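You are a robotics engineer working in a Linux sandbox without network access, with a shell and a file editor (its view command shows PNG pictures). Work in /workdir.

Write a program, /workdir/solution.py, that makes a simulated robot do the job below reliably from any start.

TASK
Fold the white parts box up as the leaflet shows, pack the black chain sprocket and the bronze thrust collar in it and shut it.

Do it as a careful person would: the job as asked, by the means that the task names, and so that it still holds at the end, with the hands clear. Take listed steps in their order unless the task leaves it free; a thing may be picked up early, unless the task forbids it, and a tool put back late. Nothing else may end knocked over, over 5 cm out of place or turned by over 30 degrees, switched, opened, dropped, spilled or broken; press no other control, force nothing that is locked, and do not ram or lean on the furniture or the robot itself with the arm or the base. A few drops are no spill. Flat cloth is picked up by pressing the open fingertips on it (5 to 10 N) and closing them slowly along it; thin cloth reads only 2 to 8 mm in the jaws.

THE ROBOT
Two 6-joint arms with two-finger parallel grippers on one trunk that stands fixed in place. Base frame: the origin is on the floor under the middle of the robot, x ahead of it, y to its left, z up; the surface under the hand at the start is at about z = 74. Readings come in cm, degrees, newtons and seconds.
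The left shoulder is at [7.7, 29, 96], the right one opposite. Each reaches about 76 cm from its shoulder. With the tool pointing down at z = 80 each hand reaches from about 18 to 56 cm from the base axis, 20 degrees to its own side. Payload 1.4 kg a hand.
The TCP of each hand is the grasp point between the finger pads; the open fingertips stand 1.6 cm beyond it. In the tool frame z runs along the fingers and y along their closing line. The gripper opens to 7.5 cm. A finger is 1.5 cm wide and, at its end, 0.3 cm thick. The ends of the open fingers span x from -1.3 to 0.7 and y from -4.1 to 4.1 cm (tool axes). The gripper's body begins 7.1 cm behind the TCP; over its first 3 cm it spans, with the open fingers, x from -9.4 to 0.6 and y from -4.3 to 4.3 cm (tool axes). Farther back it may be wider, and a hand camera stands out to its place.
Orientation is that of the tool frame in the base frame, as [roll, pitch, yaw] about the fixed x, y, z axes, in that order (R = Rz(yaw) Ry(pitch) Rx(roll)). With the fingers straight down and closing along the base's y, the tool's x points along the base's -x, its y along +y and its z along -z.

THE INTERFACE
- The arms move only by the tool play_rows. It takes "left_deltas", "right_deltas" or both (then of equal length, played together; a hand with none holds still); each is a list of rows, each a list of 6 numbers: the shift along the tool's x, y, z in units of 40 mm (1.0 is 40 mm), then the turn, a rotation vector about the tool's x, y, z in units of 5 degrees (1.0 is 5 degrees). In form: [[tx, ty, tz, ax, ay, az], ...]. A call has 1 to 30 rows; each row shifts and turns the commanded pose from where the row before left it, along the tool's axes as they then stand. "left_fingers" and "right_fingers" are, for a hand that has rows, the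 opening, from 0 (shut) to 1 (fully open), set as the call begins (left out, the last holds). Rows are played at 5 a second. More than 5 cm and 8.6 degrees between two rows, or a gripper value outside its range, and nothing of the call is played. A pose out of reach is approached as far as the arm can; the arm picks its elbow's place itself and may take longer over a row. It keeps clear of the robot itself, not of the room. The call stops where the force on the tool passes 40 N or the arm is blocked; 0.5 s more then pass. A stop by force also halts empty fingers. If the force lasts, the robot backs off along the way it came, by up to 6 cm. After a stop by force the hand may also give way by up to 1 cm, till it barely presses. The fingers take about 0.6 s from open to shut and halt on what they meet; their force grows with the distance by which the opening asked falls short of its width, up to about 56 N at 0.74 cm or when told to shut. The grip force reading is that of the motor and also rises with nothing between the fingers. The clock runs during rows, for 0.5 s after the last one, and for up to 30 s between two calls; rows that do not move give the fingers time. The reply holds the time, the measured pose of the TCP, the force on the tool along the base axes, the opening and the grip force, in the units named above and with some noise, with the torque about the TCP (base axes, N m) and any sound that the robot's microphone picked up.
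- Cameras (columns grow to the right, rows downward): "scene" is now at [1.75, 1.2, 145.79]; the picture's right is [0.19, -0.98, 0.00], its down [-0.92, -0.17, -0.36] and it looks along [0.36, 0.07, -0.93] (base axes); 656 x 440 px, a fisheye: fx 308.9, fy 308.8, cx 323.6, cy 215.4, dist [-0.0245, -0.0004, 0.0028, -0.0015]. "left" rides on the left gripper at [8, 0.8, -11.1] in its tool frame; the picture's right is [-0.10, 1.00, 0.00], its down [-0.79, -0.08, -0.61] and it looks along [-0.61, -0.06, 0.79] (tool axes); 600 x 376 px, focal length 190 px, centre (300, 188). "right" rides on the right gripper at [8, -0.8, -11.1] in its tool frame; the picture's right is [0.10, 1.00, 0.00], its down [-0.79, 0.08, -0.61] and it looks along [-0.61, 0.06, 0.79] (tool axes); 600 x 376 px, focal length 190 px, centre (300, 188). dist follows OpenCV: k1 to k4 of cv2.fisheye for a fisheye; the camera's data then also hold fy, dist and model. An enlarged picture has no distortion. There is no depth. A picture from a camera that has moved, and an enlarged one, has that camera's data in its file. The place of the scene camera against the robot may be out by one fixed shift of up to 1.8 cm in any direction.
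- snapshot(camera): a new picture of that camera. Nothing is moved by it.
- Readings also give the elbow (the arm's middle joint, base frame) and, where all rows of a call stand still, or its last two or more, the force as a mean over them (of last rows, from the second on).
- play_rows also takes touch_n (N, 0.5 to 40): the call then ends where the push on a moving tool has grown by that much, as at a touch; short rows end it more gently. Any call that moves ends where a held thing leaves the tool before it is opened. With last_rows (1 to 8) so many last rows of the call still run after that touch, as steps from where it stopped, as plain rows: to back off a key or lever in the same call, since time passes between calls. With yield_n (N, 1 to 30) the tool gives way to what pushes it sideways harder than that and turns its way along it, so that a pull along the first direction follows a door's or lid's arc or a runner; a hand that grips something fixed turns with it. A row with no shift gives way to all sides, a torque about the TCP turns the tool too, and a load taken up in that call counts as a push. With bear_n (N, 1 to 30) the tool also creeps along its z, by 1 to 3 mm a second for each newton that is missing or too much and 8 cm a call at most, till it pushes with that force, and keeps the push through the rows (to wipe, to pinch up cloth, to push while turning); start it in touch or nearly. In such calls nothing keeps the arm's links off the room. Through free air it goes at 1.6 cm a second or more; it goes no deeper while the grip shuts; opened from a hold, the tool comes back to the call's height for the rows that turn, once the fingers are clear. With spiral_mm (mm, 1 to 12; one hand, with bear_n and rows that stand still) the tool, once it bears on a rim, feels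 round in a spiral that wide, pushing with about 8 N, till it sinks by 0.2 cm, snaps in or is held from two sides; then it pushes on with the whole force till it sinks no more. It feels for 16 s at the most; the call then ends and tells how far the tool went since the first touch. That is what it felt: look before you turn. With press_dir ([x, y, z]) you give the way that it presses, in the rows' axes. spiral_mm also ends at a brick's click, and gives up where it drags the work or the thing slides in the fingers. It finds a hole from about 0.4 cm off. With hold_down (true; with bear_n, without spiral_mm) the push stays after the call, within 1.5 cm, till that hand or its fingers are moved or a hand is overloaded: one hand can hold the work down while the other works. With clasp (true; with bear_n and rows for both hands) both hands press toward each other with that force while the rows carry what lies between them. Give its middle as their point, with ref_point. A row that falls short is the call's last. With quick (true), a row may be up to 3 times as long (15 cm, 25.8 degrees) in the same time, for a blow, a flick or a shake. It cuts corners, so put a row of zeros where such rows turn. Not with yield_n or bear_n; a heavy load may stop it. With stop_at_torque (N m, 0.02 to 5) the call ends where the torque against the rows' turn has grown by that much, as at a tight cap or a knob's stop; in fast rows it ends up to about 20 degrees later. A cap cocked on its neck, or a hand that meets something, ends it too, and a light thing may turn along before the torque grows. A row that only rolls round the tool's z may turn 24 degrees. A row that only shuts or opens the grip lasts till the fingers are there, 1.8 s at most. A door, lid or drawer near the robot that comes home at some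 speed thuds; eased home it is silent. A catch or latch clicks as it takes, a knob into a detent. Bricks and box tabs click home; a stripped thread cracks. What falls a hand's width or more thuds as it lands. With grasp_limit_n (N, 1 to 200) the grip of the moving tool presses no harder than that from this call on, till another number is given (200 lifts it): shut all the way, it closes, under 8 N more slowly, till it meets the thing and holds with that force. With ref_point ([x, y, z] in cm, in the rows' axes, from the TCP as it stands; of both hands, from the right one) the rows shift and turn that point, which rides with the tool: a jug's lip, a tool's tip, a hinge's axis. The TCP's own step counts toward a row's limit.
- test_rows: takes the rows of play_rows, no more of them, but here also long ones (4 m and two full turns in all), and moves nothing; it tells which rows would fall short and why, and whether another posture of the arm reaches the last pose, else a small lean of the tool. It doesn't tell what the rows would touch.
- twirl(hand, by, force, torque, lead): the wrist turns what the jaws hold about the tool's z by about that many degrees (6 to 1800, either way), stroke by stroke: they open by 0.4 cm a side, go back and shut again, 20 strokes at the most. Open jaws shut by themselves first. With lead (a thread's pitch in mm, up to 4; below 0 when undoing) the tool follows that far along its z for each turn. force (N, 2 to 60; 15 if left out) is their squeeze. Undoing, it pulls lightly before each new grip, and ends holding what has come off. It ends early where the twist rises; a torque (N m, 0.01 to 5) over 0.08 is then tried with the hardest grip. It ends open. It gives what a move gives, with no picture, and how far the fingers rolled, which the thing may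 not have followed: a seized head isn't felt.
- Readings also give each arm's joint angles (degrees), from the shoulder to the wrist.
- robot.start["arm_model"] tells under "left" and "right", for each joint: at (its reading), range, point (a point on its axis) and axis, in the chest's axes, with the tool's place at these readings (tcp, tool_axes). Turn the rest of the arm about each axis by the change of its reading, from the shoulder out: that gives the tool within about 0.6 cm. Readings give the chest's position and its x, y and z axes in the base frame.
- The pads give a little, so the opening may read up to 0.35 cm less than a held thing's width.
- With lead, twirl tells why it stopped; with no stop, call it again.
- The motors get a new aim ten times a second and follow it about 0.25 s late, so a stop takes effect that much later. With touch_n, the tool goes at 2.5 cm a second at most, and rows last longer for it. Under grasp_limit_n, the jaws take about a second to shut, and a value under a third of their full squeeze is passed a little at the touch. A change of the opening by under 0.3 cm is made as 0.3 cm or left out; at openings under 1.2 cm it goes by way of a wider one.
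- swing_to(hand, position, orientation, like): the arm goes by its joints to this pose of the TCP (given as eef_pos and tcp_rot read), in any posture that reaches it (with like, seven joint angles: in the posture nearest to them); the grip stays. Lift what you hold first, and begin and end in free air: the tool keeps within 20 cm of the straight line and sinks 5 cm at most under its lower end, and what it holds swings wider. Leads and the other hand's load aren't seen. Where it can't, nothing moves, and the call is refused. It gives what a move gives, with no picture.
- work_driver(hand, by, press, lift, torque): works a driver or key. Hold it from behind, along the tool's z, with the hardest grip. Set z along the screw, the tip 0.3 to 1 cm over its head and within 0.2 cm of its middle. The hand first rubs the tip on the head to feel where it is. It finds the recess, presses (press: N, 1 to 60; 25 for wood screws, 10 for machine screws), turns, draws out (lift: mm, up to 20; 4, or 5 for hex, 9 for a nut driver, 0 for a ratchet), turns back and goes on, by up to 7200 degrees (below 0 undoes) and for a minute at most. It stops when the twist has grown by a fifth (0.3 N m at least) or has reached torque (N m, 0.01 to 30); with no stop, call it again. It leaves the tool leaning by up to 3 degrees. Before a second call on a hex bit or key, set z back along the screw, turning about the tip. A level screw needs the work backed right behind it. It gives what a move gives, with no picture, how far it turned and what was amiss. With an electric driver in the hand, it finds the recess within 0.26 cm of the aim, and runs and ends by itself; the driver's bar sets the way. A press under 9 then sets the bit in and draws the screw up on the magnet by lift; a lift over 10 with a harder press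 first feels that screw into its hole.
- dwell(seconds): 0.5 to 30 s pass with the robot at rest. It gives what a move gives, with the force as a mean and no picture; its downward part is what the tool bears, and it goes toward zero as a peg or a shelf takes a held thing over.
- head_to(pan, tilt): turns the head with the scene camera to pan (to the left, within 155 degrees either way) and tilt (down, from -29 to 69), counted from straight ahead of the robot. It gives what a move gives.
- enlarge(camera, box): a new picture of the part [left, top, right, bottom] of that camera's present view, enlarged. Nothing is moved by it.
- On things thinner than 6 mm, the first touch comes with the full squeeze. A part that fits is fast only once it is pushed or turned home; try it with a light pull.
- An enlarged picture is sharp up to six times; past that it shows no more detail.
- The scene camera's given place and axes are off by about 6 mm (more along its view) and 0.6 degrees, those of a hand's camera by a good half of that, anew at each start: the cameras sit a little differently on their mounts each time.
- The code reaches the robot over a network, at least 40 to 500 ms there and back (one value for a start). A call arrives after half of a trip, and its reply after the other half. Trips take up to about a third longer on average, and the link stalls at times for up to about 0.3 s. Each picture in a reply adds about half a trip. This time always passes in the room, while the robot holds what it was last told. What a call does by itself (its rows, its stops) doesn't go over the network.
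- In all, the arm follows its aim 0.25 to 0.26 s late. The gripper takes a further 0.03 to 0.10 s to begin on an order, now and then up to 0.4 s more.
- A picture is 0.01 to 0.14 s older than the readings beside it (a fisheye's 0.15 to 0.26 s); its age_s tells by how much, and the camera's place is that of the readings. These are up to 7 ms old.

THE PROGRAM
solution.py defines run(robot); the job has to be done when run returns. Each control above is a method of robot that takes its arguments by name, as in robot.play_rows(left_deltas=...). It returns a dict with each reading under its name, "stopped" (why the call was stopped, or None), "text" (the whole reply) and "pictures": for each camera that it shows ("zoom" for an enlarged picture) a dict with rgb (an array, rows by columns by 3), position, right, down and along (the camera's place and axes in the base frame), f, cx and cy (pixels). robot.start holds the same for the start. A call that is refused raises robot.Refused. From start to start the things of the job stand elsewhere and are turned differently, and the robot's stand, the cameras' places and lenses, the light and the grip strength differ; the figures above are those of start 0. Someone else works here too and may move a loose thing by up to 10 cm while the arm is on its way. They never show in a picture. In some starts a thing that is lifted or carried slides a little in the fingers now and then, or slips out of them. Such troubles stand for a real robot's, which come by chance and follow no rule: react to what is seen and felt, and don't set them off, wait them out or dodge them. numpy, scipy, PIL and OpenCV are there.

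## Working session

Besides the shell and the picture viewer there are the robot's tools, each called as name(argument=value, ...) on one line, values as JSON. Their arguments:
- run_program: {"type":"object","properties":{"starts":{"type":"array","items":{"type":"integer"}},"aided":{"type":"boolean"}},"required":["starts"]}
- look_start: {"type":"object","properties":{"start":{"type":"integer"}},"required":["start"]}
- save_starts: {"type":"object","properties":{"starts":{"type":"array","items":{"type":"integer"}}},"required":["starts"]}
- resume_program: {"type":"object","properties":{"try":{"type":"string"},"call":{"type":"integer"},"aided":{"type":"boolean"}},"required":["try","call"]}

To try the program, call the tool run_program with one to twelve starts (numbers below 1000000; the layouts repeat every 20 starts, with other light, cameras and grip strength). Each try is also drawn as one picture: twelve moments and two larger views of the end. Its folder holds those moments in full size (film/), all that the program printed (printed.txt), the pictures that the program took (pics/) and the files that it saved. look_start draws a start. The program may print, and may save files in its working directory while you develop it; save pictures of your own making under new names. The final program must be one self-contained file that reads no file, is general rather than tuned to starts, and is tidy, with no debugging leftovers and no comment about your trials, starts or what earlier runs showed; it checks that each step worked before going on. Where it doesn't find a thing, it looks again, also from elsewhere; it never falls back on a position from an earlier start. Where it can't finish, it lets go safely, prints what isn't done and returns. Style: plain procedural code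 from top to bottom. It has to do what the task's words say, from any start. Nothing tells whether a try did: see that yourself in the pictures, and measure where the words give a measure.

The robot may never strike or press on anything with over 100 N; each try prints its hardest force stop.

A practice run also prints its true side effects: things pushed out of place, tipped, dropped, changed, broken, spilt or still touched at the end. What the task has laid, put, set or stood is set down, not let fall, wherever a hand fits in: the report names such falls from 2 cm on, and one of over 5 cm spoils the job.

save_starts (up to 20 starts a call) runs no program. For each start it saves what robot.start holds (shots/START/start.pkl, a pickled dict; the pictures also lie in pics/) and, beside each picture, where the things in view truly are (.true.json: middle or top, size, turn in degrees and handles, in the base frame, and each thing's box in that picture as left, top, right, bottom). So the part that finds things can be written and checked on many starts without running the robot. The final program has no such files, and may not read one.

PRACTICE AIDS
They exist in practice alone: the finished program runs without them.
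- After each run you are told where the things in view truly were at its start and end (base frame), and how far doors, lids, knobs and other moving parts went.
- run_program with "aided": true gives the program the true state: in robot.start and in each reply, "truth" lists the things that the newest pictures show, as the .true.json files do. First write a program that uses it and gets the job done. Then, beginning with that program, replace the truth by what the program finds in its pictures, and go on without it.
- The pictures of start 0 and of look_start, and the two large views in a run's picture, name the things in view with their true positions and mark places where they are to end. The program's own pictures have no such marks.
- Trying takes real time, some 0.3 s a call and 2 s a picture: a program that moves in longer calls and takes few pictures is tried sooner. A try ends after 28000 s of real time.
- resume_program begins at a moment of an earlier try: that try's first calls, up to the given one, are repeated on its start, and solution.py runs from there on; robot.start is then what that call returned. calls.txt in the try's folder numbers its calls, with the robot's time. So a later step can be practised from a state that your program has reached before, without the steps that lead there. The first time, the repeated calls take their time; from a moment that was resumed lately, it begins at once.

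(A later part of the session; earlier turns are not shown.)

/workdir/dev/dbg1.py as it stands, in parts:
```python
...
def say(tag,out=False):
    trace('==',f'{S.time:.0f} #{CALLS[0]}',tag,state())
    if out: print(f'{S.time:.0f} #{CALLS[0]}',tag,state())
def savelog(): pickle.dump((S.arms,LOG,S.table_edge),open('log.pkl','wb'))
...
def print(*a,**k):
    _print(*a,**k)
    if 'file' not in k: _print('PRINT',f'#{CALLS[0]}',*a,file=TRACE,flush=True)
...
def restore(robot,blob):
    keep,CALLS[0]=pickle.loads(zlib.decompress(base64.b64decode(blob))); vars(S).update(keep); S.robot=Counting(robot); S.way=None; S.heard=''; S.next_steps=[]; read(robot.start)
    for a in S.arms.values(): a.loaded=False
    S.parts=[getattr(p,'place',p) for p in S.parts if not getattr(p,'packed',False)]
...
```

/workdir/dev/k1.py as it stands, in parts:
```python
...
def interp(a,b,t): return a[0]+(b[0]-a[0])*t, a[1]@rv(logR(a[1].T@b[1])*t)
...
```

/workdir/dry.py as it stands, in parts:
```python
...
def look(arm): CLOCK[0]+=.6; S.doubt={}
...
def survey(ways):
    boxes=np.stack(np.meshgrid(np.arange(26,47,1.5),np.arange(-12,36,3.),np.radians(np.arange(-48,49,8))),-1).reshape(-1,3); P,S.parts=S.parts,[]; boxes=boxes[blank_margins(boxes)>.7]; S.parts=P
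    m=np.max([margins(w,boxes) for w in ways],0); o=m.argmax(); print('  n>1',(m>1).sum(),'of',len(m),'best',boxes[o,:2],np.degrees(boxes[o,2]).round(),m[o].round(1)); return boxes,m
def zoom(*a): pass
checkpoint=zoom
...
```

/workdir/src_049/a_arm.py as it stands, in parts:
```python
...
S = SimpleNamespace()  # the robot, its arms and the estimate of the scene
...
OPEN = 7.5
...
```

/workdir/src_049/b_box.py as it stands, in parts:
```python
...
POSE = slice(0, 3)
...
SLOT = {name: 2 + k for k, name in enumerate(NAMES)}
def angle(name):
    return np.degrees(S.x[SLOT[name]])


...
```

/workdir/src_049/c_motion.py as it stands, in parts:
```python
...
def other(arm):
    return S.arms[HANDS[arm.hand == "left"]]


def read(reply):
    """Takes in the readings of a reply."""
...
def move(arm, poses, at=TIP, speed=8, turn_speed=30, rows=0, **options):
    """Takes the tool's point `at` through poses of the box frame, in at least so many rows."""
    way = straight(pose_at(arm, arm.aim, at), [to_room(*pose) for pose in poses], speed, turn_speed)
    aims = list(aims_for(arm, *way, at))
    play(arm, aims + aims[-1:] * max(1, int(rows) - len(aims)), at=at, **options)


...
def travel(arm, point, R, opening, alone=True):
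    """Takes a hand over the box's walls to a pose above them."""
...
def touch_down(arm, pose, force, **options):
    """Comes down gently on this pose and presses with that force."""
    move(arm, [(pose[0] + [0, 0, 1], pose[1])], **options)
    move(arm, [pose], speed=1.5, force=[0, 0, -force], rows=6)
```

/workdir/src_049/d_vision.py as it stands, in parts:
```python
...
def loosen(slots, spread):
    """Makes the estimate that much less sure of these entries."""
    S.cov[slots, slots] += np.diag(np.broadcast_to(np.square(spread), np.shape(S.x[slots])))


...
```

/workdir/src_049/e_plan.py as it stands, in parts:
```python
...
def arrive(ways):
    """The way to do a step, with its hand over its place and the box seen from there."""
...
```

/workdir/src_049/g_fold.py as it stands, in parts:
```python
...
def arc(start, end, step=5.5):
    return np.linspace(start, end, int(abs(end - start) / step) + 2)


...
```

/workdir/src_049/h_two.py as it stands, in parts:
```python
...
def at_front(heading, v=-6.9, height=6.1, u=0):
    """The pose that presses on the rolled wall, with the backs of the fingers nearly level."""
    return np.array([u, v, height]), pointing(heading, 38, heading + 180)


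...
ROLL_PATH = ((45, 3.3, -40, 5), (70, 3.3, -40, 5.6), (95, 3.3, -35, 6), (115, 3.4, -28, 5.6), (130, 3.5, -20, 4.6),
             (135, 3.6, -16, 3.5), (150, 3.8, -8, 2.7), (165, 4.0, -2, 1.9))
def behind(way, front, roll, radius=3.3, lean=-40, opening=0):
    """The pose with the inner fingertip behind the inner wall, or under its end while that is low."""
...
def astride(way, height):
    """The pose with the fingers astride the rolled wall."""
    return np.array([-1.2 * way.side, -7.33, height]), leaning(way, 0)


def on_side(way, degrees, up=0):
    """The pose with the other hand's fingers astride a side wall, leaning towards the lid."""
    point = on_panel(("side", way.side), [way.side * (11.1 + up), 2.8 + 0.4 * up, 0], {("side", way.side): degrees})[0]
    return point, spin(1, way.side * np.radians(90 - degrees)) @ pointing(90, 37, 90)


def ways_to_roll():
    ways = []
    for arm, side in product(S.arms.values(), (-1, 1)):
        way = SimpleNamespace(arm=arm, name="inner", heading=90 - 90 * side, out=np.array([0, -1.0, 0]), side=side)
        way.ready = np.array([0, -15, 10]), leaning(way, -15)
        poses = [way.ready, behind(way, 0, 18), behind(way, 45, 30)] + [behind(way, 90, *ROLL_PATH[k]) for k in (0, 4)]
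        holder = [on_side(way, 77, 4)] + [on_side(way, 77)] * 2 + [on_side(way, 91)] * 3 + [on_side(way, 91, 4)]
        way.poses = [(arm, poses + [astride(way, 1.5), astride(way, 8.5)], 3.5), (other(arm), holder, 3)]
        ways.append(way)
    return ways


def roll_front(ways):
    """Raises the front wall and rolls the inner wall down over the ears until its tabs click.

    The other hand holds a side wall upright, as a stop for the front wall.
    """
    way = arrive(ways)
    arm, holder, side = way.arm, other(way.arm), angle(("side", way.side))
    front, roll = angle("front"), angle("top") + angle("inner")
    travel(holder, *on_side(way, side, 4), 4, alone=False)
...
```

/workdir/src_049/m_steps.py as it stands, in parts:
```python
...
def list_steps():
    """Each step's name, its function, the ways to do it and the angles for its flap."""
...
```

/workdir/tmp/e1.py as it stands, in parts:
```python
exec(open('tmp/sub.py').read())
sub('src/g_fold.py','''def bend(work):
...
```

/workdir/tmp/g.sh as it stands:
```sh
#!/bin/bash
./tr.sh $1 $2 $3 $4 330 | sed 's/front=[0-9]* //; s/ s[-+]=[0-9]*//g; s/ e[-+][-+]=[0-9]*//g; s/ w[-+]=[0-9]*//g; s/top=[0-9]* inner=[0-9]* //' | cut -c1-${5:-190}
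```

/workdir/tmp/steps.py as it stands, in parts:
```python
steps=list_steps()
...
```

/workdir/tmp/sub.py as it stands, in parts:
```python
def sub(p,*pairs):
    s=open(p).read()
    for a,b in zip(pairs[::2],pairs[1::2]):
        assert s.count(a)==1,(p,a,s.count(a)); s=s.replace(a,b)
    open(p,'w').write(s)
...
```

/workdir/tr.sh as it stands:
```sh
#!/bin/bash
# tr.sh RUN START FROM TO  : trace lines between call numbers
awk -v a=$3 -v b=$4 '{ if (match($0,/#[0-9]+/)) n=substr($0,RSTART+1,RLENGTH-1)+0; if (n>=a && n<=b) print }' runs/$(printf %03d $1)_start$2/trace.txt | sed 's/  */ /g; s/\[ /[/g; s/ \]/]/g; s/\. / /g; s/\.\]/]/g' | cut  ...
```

```bash
cd /workdir && f() { sed 's/  */ /g; s/\[ /[/g; s/ \]/]/g; s/\. / /g; s/\.\]/]/g; s/ e[-+][-+]=[0-9]*//g; s/roll_front//; s/ B\[.*//; s/ d \[[^]]*\]//' | cut -c1-120; }; ./tr.sh 49 0 305 340 300 | f | awk 'NR<12 || NR%3==0'; echo; ./tr.sh 49 0 344 404 300 | grep -E "roll_front:(1[57]|2[0-9]|3[67])" | head -18| f;  for s in 1 4 8 14 18; do echo -- $s; grep -h "roll_front:3[567] " runs/049_start$s/trace.txt | head -3 | f; done
```

```text
#305 :25 r [1.2 -6.1 3] F [-4 -5 8] op 3.82 g 17 front=89 top=22 inner=104 s-=91 s+=82
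#306 :25 r [1.2 -6.3 2.5] F [-3 -5 13] op 3.20 g 24 front=89 top=26 inner=110 s-=91 s+=84
#307 :25 r [1.2 -6.8 1.9] F [-2 -5 18] op 2.20 g 22 front=90 top=37 inner=116 s-=91 s+=86
#308 :27 r [1.2 -7.3 1.6] F [-1 -5 19] op 0.83 g 52 front=91 top=56 inner=123 s-=91 s+=87
#309 :30 r [1.2 -7.3 2] F [2 -2 -4] op 1.37 g 4 front=90 top=52 inner=122 s-=91 s+=88
#310 :31 r [1.2 -7.3 4] F [1 -1 -11] op 1.37 g 4 front=90 top=52 inner=122 s-=92 s+=88
#311 :32 r [1.2 -7.3 4] F [3 -1 -3] op 1.04 g 7 front=90 top=56 inner=122 s-=92 s+=88
#312 :33 r [1.2 -7.3 3.5] F [1 -0 10] op 0.86 g 25 front=90 top=58 inner=121 s-=92 s+=88
#313 :34 r [1.2 -7.3 1.8] F [2 -1 21] op 0.86 g 25 front=90 top=59 inner=120 s-=92 s+=88
#314 :27 r [1.2 -7.3 1.6] F [-1 -3 15] op 0.86 g 26 front=90 top=60 inner=120 s-=92 s+=88
#315 :30 r [1.2 -7.3 2] F [2 -2 -6] op 1.51 g 2 front=90 top=55 inner=118 s-=92 s+=88
#316 :31 r [1.2 -7.3 4] F [0 -1 -7] op 1.51 g 3 front=90 top=52 inner=119 s-=92 s+=88
#319 :34 r [1.2 -7.3 1.8] F [-1 -3 19] op 0.86 g 33 front=90 top=60 inner=120 s-=92 s+=88
#322 :31 r [1.2 -7.3 4] F [0 -1 -7] op 1.51 g 2 front=90 top=52 inner=119 s-=92 s+=88
#325 :34 r [1.2 -7.3 1.8] F [0 -2 21] op 0.94 g 14 front=90 top=61 inner=119 s-=92 s+=88
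#328 :31 r [1.2 -7.3 4] F [1 -1 -7] op 1.33 g 4 front=90 top=53 inner=121 s-=92 s+=88
#331 :34 r [1.2 -7.3 1.8] F [2 -0 24] op 0.86 g 20 front=90 top=60 inner=119 s-=92 s+=88
#334 :31 r [1.2 -7.3 4] F [0 -1 -6] op 1.51 g 2 front=90 top=52 inner=119 s-=92 s+=88
#337 :34 r [1.2 -7.3 1.8] F [2 -0 18] op 0.94 g 7 front=90 top=60 inner=119 s-=92 s+=88
#340 :37 r [1.2 -7.3 8.5] F [0 -1 -3] op 3.02 g 0 front=52 top=34 inner=72 s-=91 s+=80

#359 :15 r [1.2 -7.7 6.7] F [-3 -3 2] op 0.00 g 40 front=53 top=34 inner=72 s-=75 s+=80
#360 :17 r [1.2 -5.9 6.3] F [-4 -4 4] op 0.00 g 40 front=70 top=34 inner=69 s-=75 s+=80
#363 :20 l [-7.6 2.8 3.6] F [-3 -1 5] op 0.22 g 56 front=64 top=34 inner=72 s-=91 s+=81
#364 :25 r [1.2 -6.4 3.4] F [-4 1 12] op 5.51 g 0 front=82 top=34 inner=76 s-=91 s+=88
#365 :25 r [1.2 -6.4 3] F [-4 -1 12] op 4.54 g 0 front=83 top=35 inner=80 s-=91 s+=92
#366 :25 r [1.2 -6.1 3] F [-3 -2 12] op 3.42 g 0 front=83 top=35 inner=81 s-=91 s+=92
#367 :25 r [1.2 -6.3 2.5] F [-3 -2 18] op 2.52 g 0 front=83 top=35 inner=81 s-=91 s+=92
#368 :25 r [1.2 -6.8 1.9] F [-2 -1 23] op 1.98 g 0 front=84 top=32 inner=84 s-=91 s+=92
#369 :27 r [1.2 -7.3 1.6] F [-4 -4 22] op 0.00 g 43 front=86 top=31 inner=86 s-=91 s+=92
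#375 :27 r [1.2 -7.3 1.6] F [-1 1 12] op 0.00 g 0 front=89 top=52 inner=107 s-=91 s+=89
#381 :27 r [1.2 -7.3 1.6] F [1 2 13] op 0.00 g 0 front=89 top=51 inner=110 s-=91 s+=89
#387 :27 r [1.2 -7.3 1.6] F [-1 0 13] op 0.00 g 0 front=89 top=50 inner=110 s-=91 s+=89
#393 :27 r [1.2 -7.3 1.6] F [-0 1 14] op 0.00 g 0 front=89 top=49 inner=109 s-=91 s+=89
#400 :36 r [1.2 -7.3 1.5] F [-0 6 2] op 2.95 g 0 front=89 top=49 inner=109 s-=90 s+=89
#401 :37 r [1.2 -7.3 8.5] F [0 1 -3] op 2.99 g 0 front=52 top=34 inner=72 s-=91 s+=80
-- 1
#386 :35 r [1.2 -7.3 1.5] F [-0 0 2] op 0.90 g 11 front=90 top=60 inner=119 s-=92 s+=88
#387 :36 r [1.2 -7.3 1.5] F [5 4 2] op 3.01 g 0 front=90 top=55 inner=115 s-=92 s+=88
#388 :37 r [1.2 -7.3 8.5] F [2 2 -0] op 3.00 g 0 front=52 top=34 inner=72 s-=92 s+=81
-- 4
#384 :35 r [1.2 -7.3 1.5] F [-1 -1 3] op 0.86 g 28 front=90 top=60 inner=120 s-=92 s+=88
#385 :36 r [1.2 -7.3 1.5] F [1 2 1] op 2.98 g 1 front=90 top=52 inner=115 s-=92 s+=88
#386 :37 r [1.2 -7.3 8.5] F [0 1 -1] op 2.94 g 0 front=52 top=34 inner=72 s-=92 s+=80
-- 8
#349 :35 r [1.2 -7.3 1.5] F [-0 0 1] op 0.90 g 12 front=90 top=61 inner=119 s-=92 s+=88
#350 :36 r [1.2 -7.3 1.5] F [-7 -3 1] op 3.00 g 1 front=90 top=52 inner=116 s-=92 s+=88
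#351 :37 r [1.2 -7.3 8.5] F [0 -1 -1] op 3.00 g 0 front=52 top=34 inner=73 s-=92 s+=76
-- 14
#295 :35 r [1.2 -7.3 1.5] F [-2 -1 5] op 0.89 g 11 front=90 top=61 inner=119 s-=91 s+=88
#296 :36 r [1.2 -7.3 1.5] F [-0 1 1] op 3.00 g 1 front=90 top=52 inner=115 s-=91 s+=88
#297 :37 r [1.2 -7.3 8.5] F [1 0 -2] op 2.98 g 0 front=52 top=34 inner=74 s-=91 s+=76
-- 18
#302 :35 l [-1.2 -7.3 1.5] F [-0 0 2] op 0.94 g 6 front=90 top=60 inner=119 s-=88 s+=92
#303 :36 l [-1.2 -7.3 1.5] F [-2 0 1] op 3.05 g 0 front=90 top=52 inner=117 s-=88 s+=92
#304 :37 l [-1.2 -7.3 8.5] F [0 -0 -3] op 3.04 g 0 front=52 top=34 inner=73 s-=77 s+=92
```

```bash
cd /workdir && cat tmp/sub.py
python3 - <<'E'
exec(open('tmp/sub.py').read())
s=open('src/h_two.py').read()
a=s.index('def on_side(way'); b=s.index('def ways_to_roll')
s=s[:a]+'''def on_ears(height):
    """The pose with the backs of the other hand's fingers across both back ears."""
    return at_front(270, 5.6, height)


'''+s[b:]
s=s.replace('''        holder = [on_side(way, 77, 4)] + [on_side(way, 77)] * 2 + [on_side(way, 91)] * 3 + [on_side(way, 91, 4)]
        way.poses = [(arm, poses + [astride(way, 1.5), astride(way, 8.5)], 3.5), (other(arm), holder, 3)]
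''','''        holder = [on_ears(9.5)] + [on_ears(5.4)] * 6
        way.poses = [(arm, poses + [astride(way, 1.5), astride(way, 8.5)], 3.5), (other(arm), holder, 6)]
''')
open('src/h_two.py','w').write(s)
E
cat > tmp/run_r2.py <<'E'
def hold_sides(way):
    holder = other(way.arm)
    travel(holder, *on_ears(9.5), OPEN, alone=False)
    look(holder)
    touch_down(holder, on_ears(6.3), 6)
    zoom((0,7,5),70)
    for opening, height in ((6.7, 6), (5.9, 5.7), (5.2, 5.4)):
        move(holder, [on_ears(height)], opening=opening, force=[0, 0, -12], rows=4)
    zoom((0,7,5),70)
    loosen(POSE, [0.5, 0.5, 0.02])
    S.doubt = {("side", s): (70, 93) for s in (-1, 1)}
    look(way.arm)
def roll_front(ways):
    way = arrive(ways); checkpoint('arrived')
    arm, holder = way.arm, other(way.arm)
    front, roll = angle("front"), angle("top") + angle("inner")
    hold_sides(way); checkpoint('held')
    point, R = behind(way, front, roll)
    move(arm, [(point + [0, -4, 5], R)], opening=0, rows=6)
    move(arm, [(point + [0, -2.5, 0.3], R), (point, R)], speed=6)
    states = [(x, roll + (x - front) / 5) for x in arc(front, 70, 12)]
    move(arm, [behind(way, *state) for state in states], speed=5)
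    for opening in (2.5, 5):
        move(arm, [behind(way, *states[-1], opening=opening)], opening=opening)
    S.heard=''
    for state in ROLL_PATH:
        press = np.interp(state[0], [45, 95, 135, 165], [0, 3, 5, 8])
        move(arm, [behind(way, 90, *state)], opening=state[3], speed=3, force=[0, 0, -press], grasp_limit_n=15)
    move(arm, [astride(way, 1.6)], opening=0, rows=6, force=[0, 0, -8], grasp_limit_n=15)
    move(arm, [astride(way, 1.6)], opening=0, rows=6, force=[0, 0, -8], grasp_limit_n=40)
    move(arm, [astride(way, 1.5)], force=[0, 0, 0], rows=2)
    move(arm, [astride(way, 1.5)], opening=3, rows=3)
    move(arm, [astride(way, 8.5)])
    move(holder, [on_ears(5.6)], force=[0,0,0], rows=2)
    move(holder, [on_ears(9.5)])
def run(robot):
    def body():
        restore(robot,pick(robot)); steps=list_steps(); S.next_steps=[s[2] for s in steps[8:] if s[2]]
        roll_front(ways_to_roll())
    try: body()
    except Failed as e: print('FAILED',e)
    say('end',True); savelog()
E
cat > tmp/dr.py <<'E'
for n in (-1,1):
    S.x[SLOT['side',n]]=np.radians(78)
    for t in (-1,1): S.x[SLOT['ear',n,t]]=np.radians(85)
S.x[SLOT['inner']]=np.radians(19)
W=ways_to_roll(); b,m=survey(W)
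for yaw in range(-48,49,16): k=abs(np.degrees(b[:,2])-yaw)<1; print(yaw,(m[k]>1).sum(),(m[k]>2).sum(),k.sum(), b[k][m[k]>1][:,:2].min(0) if (m[k]>1).any() else '',b[k][m[k]>1][:,:2].max(0) if (m[k]>1).any() else '')
E
export OMP_NUM_THREADS=1; python3 dry.py 14 "$(cat tmp/dr.py)"; mv src src_new; cp -r src_049 src; python3 dry.py 14 "$(cat tmp/dr.py)"; rm -r src; mv src_new src
```

```text
def sub(p,*pairs):
    s=open(p).read()
    for a,b in zip(pairs[::2],pairs[1::2]):
        assert s.count(a)==1,(p,a,s.count(a)); s=s.replace(a,b)
    open(p,'w').write(s)
def between(p,a,b,new):
    s=open(p).read(); i=s.index(a); j=s.index(b,i) if b else len(s); open(p,'w').write(s[:i]+new+s[j:])
parts [[24.0, -15.0], [48.0, -5.0]] [[30.0, -32.0], [50.0, -26.0]] 83
  n>1 207 of 1508 best [38.  0.] -16.0 3.8
-48 0 0 19  
-32 0 0 94  
-16 49 28 176 [35. -9.] [44. 21.]
0 55 37 224 [27.5  0. ] [44. 21.]
16 2 2 159 [32. 12.] [33.5 12. ]
32 0 0 75  
48 0 0 11  
parts [[24.0, -15.0], [48.0, -5.0]] [[30.0, -32.0], [50.0, -26.0]] 83
  n>1 1 of 1508 best [33.5 18. ] -8.0 1.0
-48 0 0 19  
-32 0 0 94  
-16 0 0 176  
0 0 0 224  
16 0 0 159  
32 0 0 75  
48 0 0 11  
```

```bash
cd /workdir && ls && wc -l src/*.py dev/* && cat tmp/run_r2.py && cat src/h_two.py
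```

```text
b.sh
ck.py
dev
dry.py
mont.py
pics
runs
shots
solution.py
src
src_038
src_039
src_041
src_042
src_048
src_049
start0
tmp
tr.sh
trace.txt
  135 src/a_arm.py
  100 src/b_box.py
  171 src/c_motion.py
  286 src/d_vision.py
  137 src/e_plan.py
  137 src/f_look.py
  142 src/g_fold.py
  183 src/h_two.py
  134 src/k_pack.py
  166 src/l_lid.py
   17 src/m_steps.py
   34 src/n_main.py
   19 src/z_run.py
   21 dev/col.py
    7 dev/dbg0.py
  124 dev/dbg1.py
   34 dev/k0.py
   82 dev/k1.py
   54 dev/v0.py
   46 dev/x0.py
 2029 total
def hold_sides(way):
    holder = other(way.arm)
    travel(holder, *on_ears(9.5), OPEN, alone=False)
    look(holder)
    touch_down(holder, on_ears(6.3), 6)
    zoom((0,7,5),70)
    for opening, height in ((6.7, 6), (5.9, 5.7), (5.2, 5.4)):
        move(holder, [on_ears(height)], opening=opening, force=[0, 0, -12], rows=4)
    zoom((0,7,5),70)
    loosen(POSE, [0.5, 0.5, 0.02])
    S.doubt = {("side", s): (70, 93) for s in (-1, 1)}
    look(way.arm)
def roll_front(ways):
    way = arrive(ways); checkpoint('arrived')
    arm, holder = way.arm, other(way.arm)
    front, roll = angle("front"), angle("top") + angle("inner")
    hold_sides(way); checkpoint('held')
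    point, R = behind(way, front, roll)
    move(arm, [(point + [0, -4, 5], R)], opening=0, rows=6)
    move(arm, [(point + [0, -2.5, 0.3], R), (point, R)], speed=6)
    states = [(x, roll + (x - front) / 5) for x in arc(front, 70, 12)]
    move(arm, [behind(way, *state) for state in states], speed=5)
    for opening in (2.5, 5):
        move(arm, [behind(way, *states[-1], opening=opening)], opening=opening)
    S.heard=''
    for state in ROLL_PATH:
        press = np.interp(state[0], [45, 95, 135, 165], [0, 3, 5, 8])
        move(arm, [behind(way, 90, *state)], opening=state[3], speed=3, force=[0, 0, -press], grasp_limit_n=15)
    move(arm, [astride(way, 1.6)], opening=0, rows=6, force=[0, 0, -8], grasp_limit_n=15)
    move(arm, [astride(way, 1.6)], opening=0, rows=6, force=[0, 0, -8], grasp_limit_n=40)
    move(arm, [astride(way, 1.5)], force=[0, 0, 0], rows=2)
    move(arm, [astride(way, 1.5)], opening=3, rows=3)
    move(arm, [astride(way, 8.5)])
    move(holder, [on_ears(5.6)], force=[0,0,0], rows=2)
    move(holder, [on_ears(9.5)])
def run(robot):
    def body():
        restore(robot,pick(robot)); steps=list_steps(); S.next_steps=[s[2] for s in steps[8:] if s[2]]
        roll_front(ways_to_roll())
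    try: body()
    except Failed as e: print('FAILED',e)
    say('end',True); savelog()


# ---------------------------------------------------------------- folding with one hand while the other holds the blank

def on_panel(name, point, angles):
    """A point of the flat blank and its panel's axes, in the box frame, with creases at these angles."""
    x = np.r_[0, 0, 0, S.x[3:]]
    for crease, degrees in angles.items():
        x[SLOT[crease]] = np.radians(degrees)
    turn, shift = (frames[NAMES.index(name)] for frames in panel_frames(x)[:2])
    return turn @ point + shift - [0, 0, TABLE], turn


def on_blank(v, lean):
    """Poses that press on the flat blank at v, leaning towards +v."""
    return [(np.array([0, v, 2 * HALF_CARD]) + 2 * pointing(x)[:, 0], pointing(x, lean, 90)) for x in (0, 180)]


def at_front(heading, v=-6.9, height=6.1, u=0):
    """The pose that presses on the rolled wall, with the backs of the fingers nearly level."""
    return np.array([u, v, height]), pointing(heading, 38, heading + 180)


def over(pose):
    """The pose drawn back along the fingers until they clear the walls."""
    point, R = pose
    return point - R[:, 2] * (8 - point[2]) / -R[2, 2], R


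def hold_blank(way):
    holder = other(way.arm)
    travel(holder, *over(way.hold), 0, alone=False)
    touch_down(holder, way.hold, 12)


def release_blank(way):
    move(other(way.arm), [(way.hold[0] + [0, 0, 0.5], way.hold[1])], force=[0, 0, 0], rows=2)
    move(other(way.arm), [over(way.hold)])
    park(other(way.arm))


EAR_START = 32  # closing the open fingers at this angle takes a straight ear along
EAR_END = 147
EAR_LEAST = {-1: 78, 1: 81}  # front and back; a back ear that stands out farther jams the back wall


def on_ear(work, degrees, up=0):
    """The pose with the fingers astride the ear's top edge."""
    _, s, t = work.name
    point, turn = on_panel(work.name, [s * (11.3 + up), t * 11.1, 0], {work.name: degrees, ("side", s): 82 + up})
    x, z = np.array([0, work.facing, 0]), np.array([-s, 0, 0])
    return point, turn @ np.c_[x, np.cross(z, x), z]


def ways_to_turn(ear, holds):
    """Each way to turn an ear while the other hand takes one of these holds."""
    ways = []
    for arm, facing, hold in product(S.arms.values(), (-1, 1), holds):
        way = SimpleNamespace(arm=arm, name=ear, facing=facing, hold=hold)
        held, free = [on_ear(way, x) for x in (EAR_START, 90, EAR_END)], [on_ear(way, x, 6) for x in (EAR_START, 90)]
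        way.poses, way.ready = [(arm, held + free, 3.5), (other(arm), [hold] * 3 + [over(hold)] * 2, 0)], free[0]
        ways.append(way)
    return ways


def fold_ear(ways):
    """Turns an ear in by its top edge and overbends it until it stays nearly square to its wall."""
    name, rest = ways[0].name, KEPT * EAR_END
    for _ in range(4):
        way = arrive(ways)
        arm = way.arm
        if angle(name) > EAR_LEAST[name[2]]:
            return
        start = max(angle(name), EAR_START)
        S.doubt = {name: (0, 115)}
        hold_blank(way)
        move(arm, [on_ear(way, start, up) for up in (6, 3, 0)], opening=OPEN if start < 60 else 4)
        move(arm, [on_ear(way, start)], opening=0, rows=4, grasp_limit_n=20)
        move(arm, [on_ear(way, x) for x in arc(start, EAR_END, 7.5)], turn_speed=40, rows=(EAR_END - start) // 7.5 + 27)
        move(arm, [on_ear(way, x) for x in arc(EAR_END, rest, 7.5)], turn_speed=40)
        move(arm, [on_ear(way, rest)], opening=3.5, rows=2)
        move(arm, [on_ear(way, rest, 6)])
        release_blank(way)
        expect(name, rest)
    raise Failed(f"the {name} won't stay in")


def mend_ears(_):
    """Turns the back ears in again where they have opened."""
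    for ear in (("ear", s, 1) for s in (-1, 1)):
        if angle(ear) < EAR_LEAST[1]:
            fold_ear(ways_to_turn(ear, [at_front(x) for x in (70, 90, 110)]))


# The roll (the sum of the angles of the wall top's two creases), how far down the inner wall the
# fingertip is, the tool's lean and its opening. Sliding towards the wall's end draws the top over.
ROLL_PATH = ((45, 3.3, -40, 5), (70, 3.3, -40, 5.6), (95, 3.3, -35, 6), (115, 3.4, -28, 5.6), (130, 3.5, -20, 4.6),
             (135, 3.6, -16, 3.5), (150, 3.8, -8, 2.7), (165, 4.0, -2, 1.9))


def behind(way, front, roll, radius=3.3, lean=-40, opening=0):
    """The pose with the inner fingertip behind the inner wall, or under its end while that is low."""
    lead = np.interp(roll, [0, 18, 45, 100], [0, 9, 9, 0])
    edge = on_panel("inner", [-1.2 * way.side, -19.2, -HALF_CARD],
                    {"front": front, "top": roll / 2 - lead, "inner": roll / 2 + lead})[0]
    downward = -slope(way, max(front + roll, 103 + lean))
    depth = min(np.interp(front + roll, [60, 110], [2, 5.36 - radius]), (edge[2] - 0.4) / max(-downward[2], 0.01))
    return edge + depth * downward + slope(way, lean) * (opening / 2 + 0.25 * (front + roll < 140)), leaning(way, lean)


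def astride(way, height):
    """The pose with the fingers astride the rolled wall."""
    return np.array([-1.2 * way.side, -7.33, height]), leaning(way, 0)


def on_ears(height):
    """The pose with the backs of the other hand's fingers across both back ears."""
    return at_front(270, 5.6, height)


def ways_to_roll():
    ways = []
    for arm, side in product(S.arms.values(), (-1, 1)):
        way = SimpleNamespace(arm=arm, name="inner", heading=90 - 90 * side, out=np.array([0, -1.0, 0]), side=side)
        way.ready = np.array([0, -15, 10]), leaning(way, -15)
        poses = [way.ready, behind(way, 0, 18), behind(way, 45, 30)] + [behind(way, 90, *ROLL_PATH[k]) for k in (0, 4)]
        holder = [on_ears(9.5)] + [on_ears(5.4)] * 6
        way.poses = [(arm, poses + [astride(way, 1.5), astride(way, 8.5)], 3.5), (other(arm), holder, 6)]
        ways.append(way)
    return ways


def roll_front(ways):
    """Raises the front wall and rolls the inner wall down over the ears until its tabs click.

    The other hand holds a side wall upright, as a stop for the front wall.
    """
    way = arrive(ways)
    arm, holder, side = way.arm, other(way.arm), angle(("side", way.side))
    front, roll = angle("front"), angle("top") + angle("inner")
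    travel(holder, *on_side(way, side, 4), 4, alone=False)
    move(holder, [on_side(way, side)])
    move(holder, [on_side(way, side)], opening=0, rows=4, force=[0, 0, -6])
    loosen(POSE, [0.5, 0.5, 0.02])
    look(arm)
    point, R = behind(way, front, roll)
    move(arm, [(point + [0, -4, 5], R)], opening=0, rows=6)
    move(arm, [(point + [0, -2.5, 0.3], R), (point, R)], speed=6)
    states = [(x, roll + (x - front) / 5) for x in arc(front, 70, 12)]
    move(arm, [behind(way, *state) for state in states], speed=5)
    for opening in (2.5, 5):
        move(arm, [behind(way, *states[-1], opening=opening)], opening=opening)
    move(holder, [on_side(way, 91)], speed=2, rows=5)
    S.heard, S.doubt = "", {"front": (0, 92), "inner": (0, 130)}
    for state in ROLL_PATH:
        if state[0] > roll:
            press = np.interp(state[0], [45, 95, 135, 165], [0, 3, 5, 14])
            move(arm, [behind(way, 90, *state)], opening=state[3], speed=3, force=[0, 0, -press], grasp_limit_n=30)
    for _ in range(5):
        move(arm, [astride(way, 1.6)], opening=0, rows=6, force=[0, 4, -14])
        if "click" in S.heard:
            break
        move(arm, [astride(way, 2)], opening=1.5, rows=3, force=[0, 3, 0])
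        move(arm, [astride(way, 4)])
        move(arm, [astride(way, 4)], opening=0, rows=4, grasp_limit_n=10)
        move(arm, [astride(way, 3.5)], speed=1, force=[0, 3, -18], rows=4)
        move(arm, [astride(way, 1.8)], speed=1.5, force=[0, 3, -20], rows=4)
    move(arm, [astride(way, 1.5)], force=[0, 0, 0], rows=2)
    move(arm, [astride(way, 1.5)], opening=3, rows=3)
    move(arm, [astride(way, 8.5)])
    move(holder, [on_side(way, 90)], opening=2.5, force=[0, 0, 0], rows=3)
    move(holder, [on_side(way, 90, 4)])
    park(holder)
    S.doubt = {("ear", way.side, 1): (45, 100)}
    if "click" not in S.heard:
        expect("front", 55)
        S.x[[SLOT["top"], SLOT["inner"]]] = np.radians([48, 56])
        S.doubt.update(front=(30, 92), inner=(30, 130))
        raise Failed("the tabs haven't clicked")
    for name in (("side", -1), ("side", 1), ("ear", -1, -1), ("ear", 1, -1)):
        S.x[SLOT[name]] = np.pi / 2
    S.x[[SLOT["top"], SLOT["inner"]]] = np.radians([80, 100])
    expect("front", 90)
```

```bash
cd /workdir && cat src/a_arm.py src/b_box.py
```

```text
"""Folds the white parts box, packs the sprocket and the collar in it and shuts it.

Lengths are in cm. The box frame has its origin on the table under the middle of the
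box's floor, u across the box, v towards the lid and w up.
"""
from contextlib import suppress
from functools import partial
from itertools import product
from types import SimpleNamespace

import cv2
import numpy as np
from scipy.ndimage import map_coordinates
from scipy.spatial.transform import Rotation

TABLE = 74.0
HANDS = ("left", "right")
S = SimpleNamespace()  # the robot, its arms and the estimate of the scene


class Failed(Exception):
    """A step that can't be finished."""


# ---------------------------------------------------------------- arm geometry

JOINTS = [0, 1, 3, 4, 5, 6]  # the real joints among the seven that are read
OPEN = 7.5


def spin(axis, angle):
    """Rotation about x, y or z (0, 1, 2) by an angle or an array of angles."""
    R = np.zeros(np.shape(angle) + (3, 3))
    i, j = (axis + 1) % 3, (axis + 2) % 3
    R[..., axis, axis] = 1
    R[..., i, i] = R[..., j, j] = np.cos(angle)
    R[..., j, i] = np.sin(angle)
    R[..., i, j] = -np.sin(angle)
    return R


def matrix(vector):
    return Rotation.from_rotvec(vector).as_matrix()


def rotvec(R):
    return Rotation.from_matrix(R).as_rotvec()


def norm(vectors):
    return np.linalg.norm(vectors, axis=-1)


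def make_arm(start, hand):
    """Link lengths and joint ranges from the robot's own arm model."""
    model = start["arm_model"][hand]
    point, axis = np.array(model["point"])[JOINTS], np.array(model["axis"])[JOINTS]
    at = np.radians(model["at"])[JOINTS]
    wrist = point[5] + (point[4] - point[5]) @ axis[5] * axis[5]
    fore = point[3] - point[2]
    return SimpleNamespace(
        hand=hand,
        loaded=False,
        sign=axis[0, 2],
        base=np.r_[point[0, :2], point[1, 2]] + np.round(start["chest position"], 1),
        links=np.array([norm((point[1] - point[0])[:2]), norm(point[2] - point[1]),
                        norm(fore), norm(wrist - point[3])]),
        bend=at[1] + at[2] - np.arctan2(norm(fore[:2]), fore[2]),
        wrist=np.array(model["tool_axes"]) @ (wrist - model["tcp"]),
        limits=np.radians(model["range"])[JOINTS])


def forward(arm, q):
    """The joints' points and axes, the TCP and the tool's axes for joint angles q (..., 6)."""
    q1, q2, q3, q4, q5, q6 = np.moveaxis(q, -1, 0)
    plane = spin(2, arm.sign * q1)
    points = [arm.base + 0 * plane[..., 0]]
    for length, pitch in zip(arm.links, (np.pi / 2, q2, q2 + q3 - arm.bend, q2 + q3 + q4)):
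        points.append(points[-1] + length * (plane @ spin(1, pitch))[..., 2])
    pitched = plane @ spin(1, q2 + q3 + q4)
    R = pitched @ spin(0, arm.sign * (q5 - np.pi / 2)) @ spin(2, arm.sign * q6)
    axes = [arm.sign * plane[..., 2], plane[..., 1], plane[..., 1], plane[..., 1],
            arm.sign * pitched[..., 0], arm.sign * R[..., 2]]
    return np.stack(points + points[-1:], -2), np.stack(axes, -2), points[-1] - R @ arm.wrist, R


def inverse(arm, p, R):
    """Joint angles for TCP poses, without regard to the joints' ranges."""
    shoulder, upper, fore, drop = arm.links
    W = p + R @ arm.wrist - arm.base
    azimuth = np.arctan2(W[..., 1], W[..., 0])
    M = spin(2, -azimuth) @ R
    pitch = np.arctan2(M[..., 0, 2], M[..., 2, 2]) % (2 * np.pi)
    r = norm(W[..., :2]) - shoulder - drop * np.sin(pitch)
    z = W[..., 2] - drop * np.cos(pitch)
    elbow = np.arccos(np.clip((r * r + z * z - upper ** 2 - fore ** 2) / (2 * upper * fore), -1, 1))
    q2 = np.arctan2(r, z) - np.arctan2(fore * np.sin(elbow), upper + fore * np.cos(elbow))
    q3 = elbow + arm.bend
    return np.stack([arm.sign * azimuth, q2, q3, pitch - q2 - q3,
                     np.pi / 2 - arm.sign * np.arcsin(M[..., 1, 2]),
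                     arm.sign * np.arctan2(M[..., 1, 0], M[..., 1, 1])], -1)


def slack(arm, q):
    """How far (degrees) the joints are from their stops and the elbow from being stretched."""
    room = np.minimum(q - arm.limits[:, 0], arm.limits[:, 1] - q).min(-1)
    return np.degrees(np.minimum(room, q[..., 2] - arm.bend - 0.25))


def sag(arm, q):
    """By how much the links hang off the motors' angles under their weight."""
    points, axes, p, R = forward(arm, q)
    tool = p + R @ [-4.4, 0, -10]
    loads = np.stack([tool, points[..., 3, :], tool, tool, tool, tool], -2)
    torque = (np.cross(loads - points, [0, 0, -0.01]) * axes).sum(-1)
    return np.radians([0, 3, 0, 8.5, 6, 0]) * torque


def balls(arm, q, opening):
    """Spheres (x, y, z, radius) that fill out the gripper, the wrist and the arm."""
    finger = [(0.05, 0.12, 1.2, 0.45), (0.1, 0.3, -1, 0.6), (-2, 0.3, -1, 0.6), (-0.2, 0.6, -3.5, 0.9),
              (-2.2, 0.6, -3.5, 0.9), (-4.2, 0.6, -3.5, 0.9), (-0.5, 1.2, -6, 1.2), (-3.2, 1.2, -6, 1.2),
              (-5.8, 1.2, -6, 1.2), (-8.4, 1.2, -6.4, 1.2)]
    tool = [(x, side * (opening / 2 + y), z, r) for x, y, z, r in finger for side in (1, -1)]
    tool += [(x, y, -8.6, 1.5) for x in (-8.2, -5.7, -3.2, -0.7) for y in (-3.4, 0, 3.4)]
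    tool += [(-4.4, 0, z, 3.2) for z in (-11, -14, -17)]
    tool = np.array(tool + [(8.7, 0, -12, 1.8), (1.5, 0, -12.3, 0.6), (4.5, 0, -12.3, 0.6)])
    points, axes, p, R = forward(arm, q)
    shoulder, elbow, knuckle, wrist = np.moveaxis(points[..., 1:5, :], -2, 0)
    centres = [wrist - 2.4 * arm.sign * axes[..., 4, :], (wrist + knuckle) / 2]
    centres += [elbow + (knuckle - elbow) * t for t in np.linspace(0, 1, 7)]
    centres += [shoulder + (elbow - shoulder) * t for t in (0.3, 0.5, 0.7, 0.85)]
    centres = np.concatenate([p[..., None, :] + tool[:, :3] @ np.swapaxes(R, -1, -2),
                              np.stack(centres, -2)], -2)
    return centres, np.r_[tool[:, 3], 3.0, 3.0, [3.5] * 11]


# ---------------------------------------------------------------- the blank

HALF_CARD = 0.15


def mirrored(half):
    return half + [(-u, v) for u, v in reversed(half)]


def make_panels():
    """Each panel: its parent, a point on its crease, the way it lies from there, its outline."""
    panels = {
        "floor": (None, (0, 0), (0, 1), mirrored([(7.65, -7.65), (7.65, 7.65)])),
        "front": ("floor", (0, -7.65), (0, -1), mirrored([(7.82, -13.19), (7.82, -7.65)])),
        "top": ("front", (0, -13.19), (0, -1), mirrored([(7.45, -13.84), (7.45, -13.19)])),
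        "inner": ("top", (0, -13.84), (0, -1), mirrored([(7.1, -19.2), (7.42, -13.84)])),
        "back": ("floor", (0, 7.65), (0, 1), mirrored([(7.66, 7.65), (7.66, 13.14)])),
        "lid": ("back", (0, 13.14), (0, 1), mirrored([(7.25, 13.14), (7.25, 27.49)])),
        "flap": ("lid", (0, 27.49), (0, 1), mirrored([(6.76, 27.49), (5.56, 32.2)]))}
    side = [(7.65, -7.35), (13.17, -7.35), (13.17, 7.35), (7.65, 7.35)]
    ear = [(8.0, 7.35), (12.98, 7.35), (12.98, 11.33), (11.98, 13.35), (8.0, 13.35)]
    wing = [(7.22, 13.84), (8.14, 14.04), (9.23, 14.77), (10.57, 16.43), (11.9, 19.0), (11.9, 25.05),
            (7.22, 26.89)]
    for s in (-1, 1):
        panels["side", s] = ("floor", (s * 7.65, 0), (s, 0), np.array(side)[::s] * (s, 1))
        panels["wing", s] = ("lid", (s * 7.22, 0), (s, 0), np.array(wing)[::s] * (s, 1))
        for t in (-1, 1):
            panels["ear", s, t] = (("side", s), (0, t * 7.35), (0, t), np.array(ear)[::s * t] * (s, t))
    return panels


PANELS = make_panels()
NAMES = list(PANELS)


def lineage(name):
    return [] if name is None else [name] + lineage(PANELS[name][0])


MOVES = np.array([[crease in lineage(name) for crease in NAMES] for name in NAMES])


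def list_edges(step=0.5):
    """Points along the floor's slots, both rims of all cut edges and the creases; their normals and panels."""
    points, normals = [], []
    for s in (-1, 1):
        points += [(s * u, -7 - 0.24 * t, HALF_CARD) for u in np.arange(2.8, 5.7, step) for t in (-1, 1)]
        normals += [(0, t, 0) for _ in np.arange(2.8, 5.7, step) for t in (-1, 1)]
        points += [(s * 4.2 - 1.8 * t, -7, HALF_CARD) for t in (-1, 1)] * 4
        normals += [(t, 0, 0) for t in (-1, 1)] * 4
    owners = [0] * len(points)
    for k, (name, (_, _, _, outline)) in enumerate(PANELS.items()):
        creases = [PANELS[other][1:3] for other in NAMES[1:] if name in (other, PANELS[other][0])]
        for a, b in zip(np.array(outline), np.roll(outline, -1, axis=0)):
            length = norm(b - a)
            folded = any(max(abs((a - at) @ out), abs((b - at) @ out)) < 0.1 for at, out in creases)
            count = int(length / step / (1 + 0.5 * folded)) * (length > 1)
            for t in (np.arange(count) + 0.8) / (count + 0.6):
                u, v = a + (b - a) * t
                tab = name == "inner" and v < -19.19 and 2.2 < abs(u) < 6.1
                if not tab or 2.8 < abs(u) < 5.5:
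                    for w in (0,) if folded else (HALF_CARD, -HALF_CARD):
                        points.append((u, v - 0.3 * tab, w))
                        normals.append(((b - a)[1] / length, (a - b)[0] / length, 0))
                        owners.append(k)
    return np.array(points), np.array(normals), np.array(owners)


EDGE, EDGE_OUT, EDGE_PANEL = list_edges()
EDGE_FOLDED = EDGE[:, 2] == 0

# The estimate: the box's x, y and yaw, its creases' angles, each arm's joint offsets and camera
# mount, the scene camera's mount, and the play of the joints in the newest picture.
POSE = slice(0, 3)
CREASES = slice(3, 17)
MOUNT = {"left": slice(17, 29), "right": slice(29, 41), "scene": slice(41, 47)}
PLAY = slice(47, 53)
SLOT = {name: 2 + k for k, name in enumerate(NAMES)}


def angle(name):
    return np.degrees(S.x[SLOT[name]])


def panel_frames(x):
    """For each panel, the rotation and shift from the flat blank to the room, and its crease."""
    turns, shifts = [spin(2, x[2])], [np.array([x[0], x[1], TABLE + HALF_CARD])]
    axes, pivots = [np.array([0, 0, 1.0])], [shifts[0]]
    for name in NAMES[1:]:
        parent, at, out, _ = PANELS[name]
        R, t = turns[NAMES.index(parent)], shifts[NAMES.index(parent)]
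        at, axis = np.array([*at, 0]), np.array([out[1], -out[0], 0.0])
        fold = spin(int(out[0] != 0), x[SLOT[name]] * axis.sum())
        turns.append(R @ fold)
        shifts.append(t + R @ (at - fold @ at))
        axes.append(R @ axis)
        pivots.append(t + R @ at)
    return np.array(turns), np.array(shifts), np.array(axes), np.array(pivots)
```

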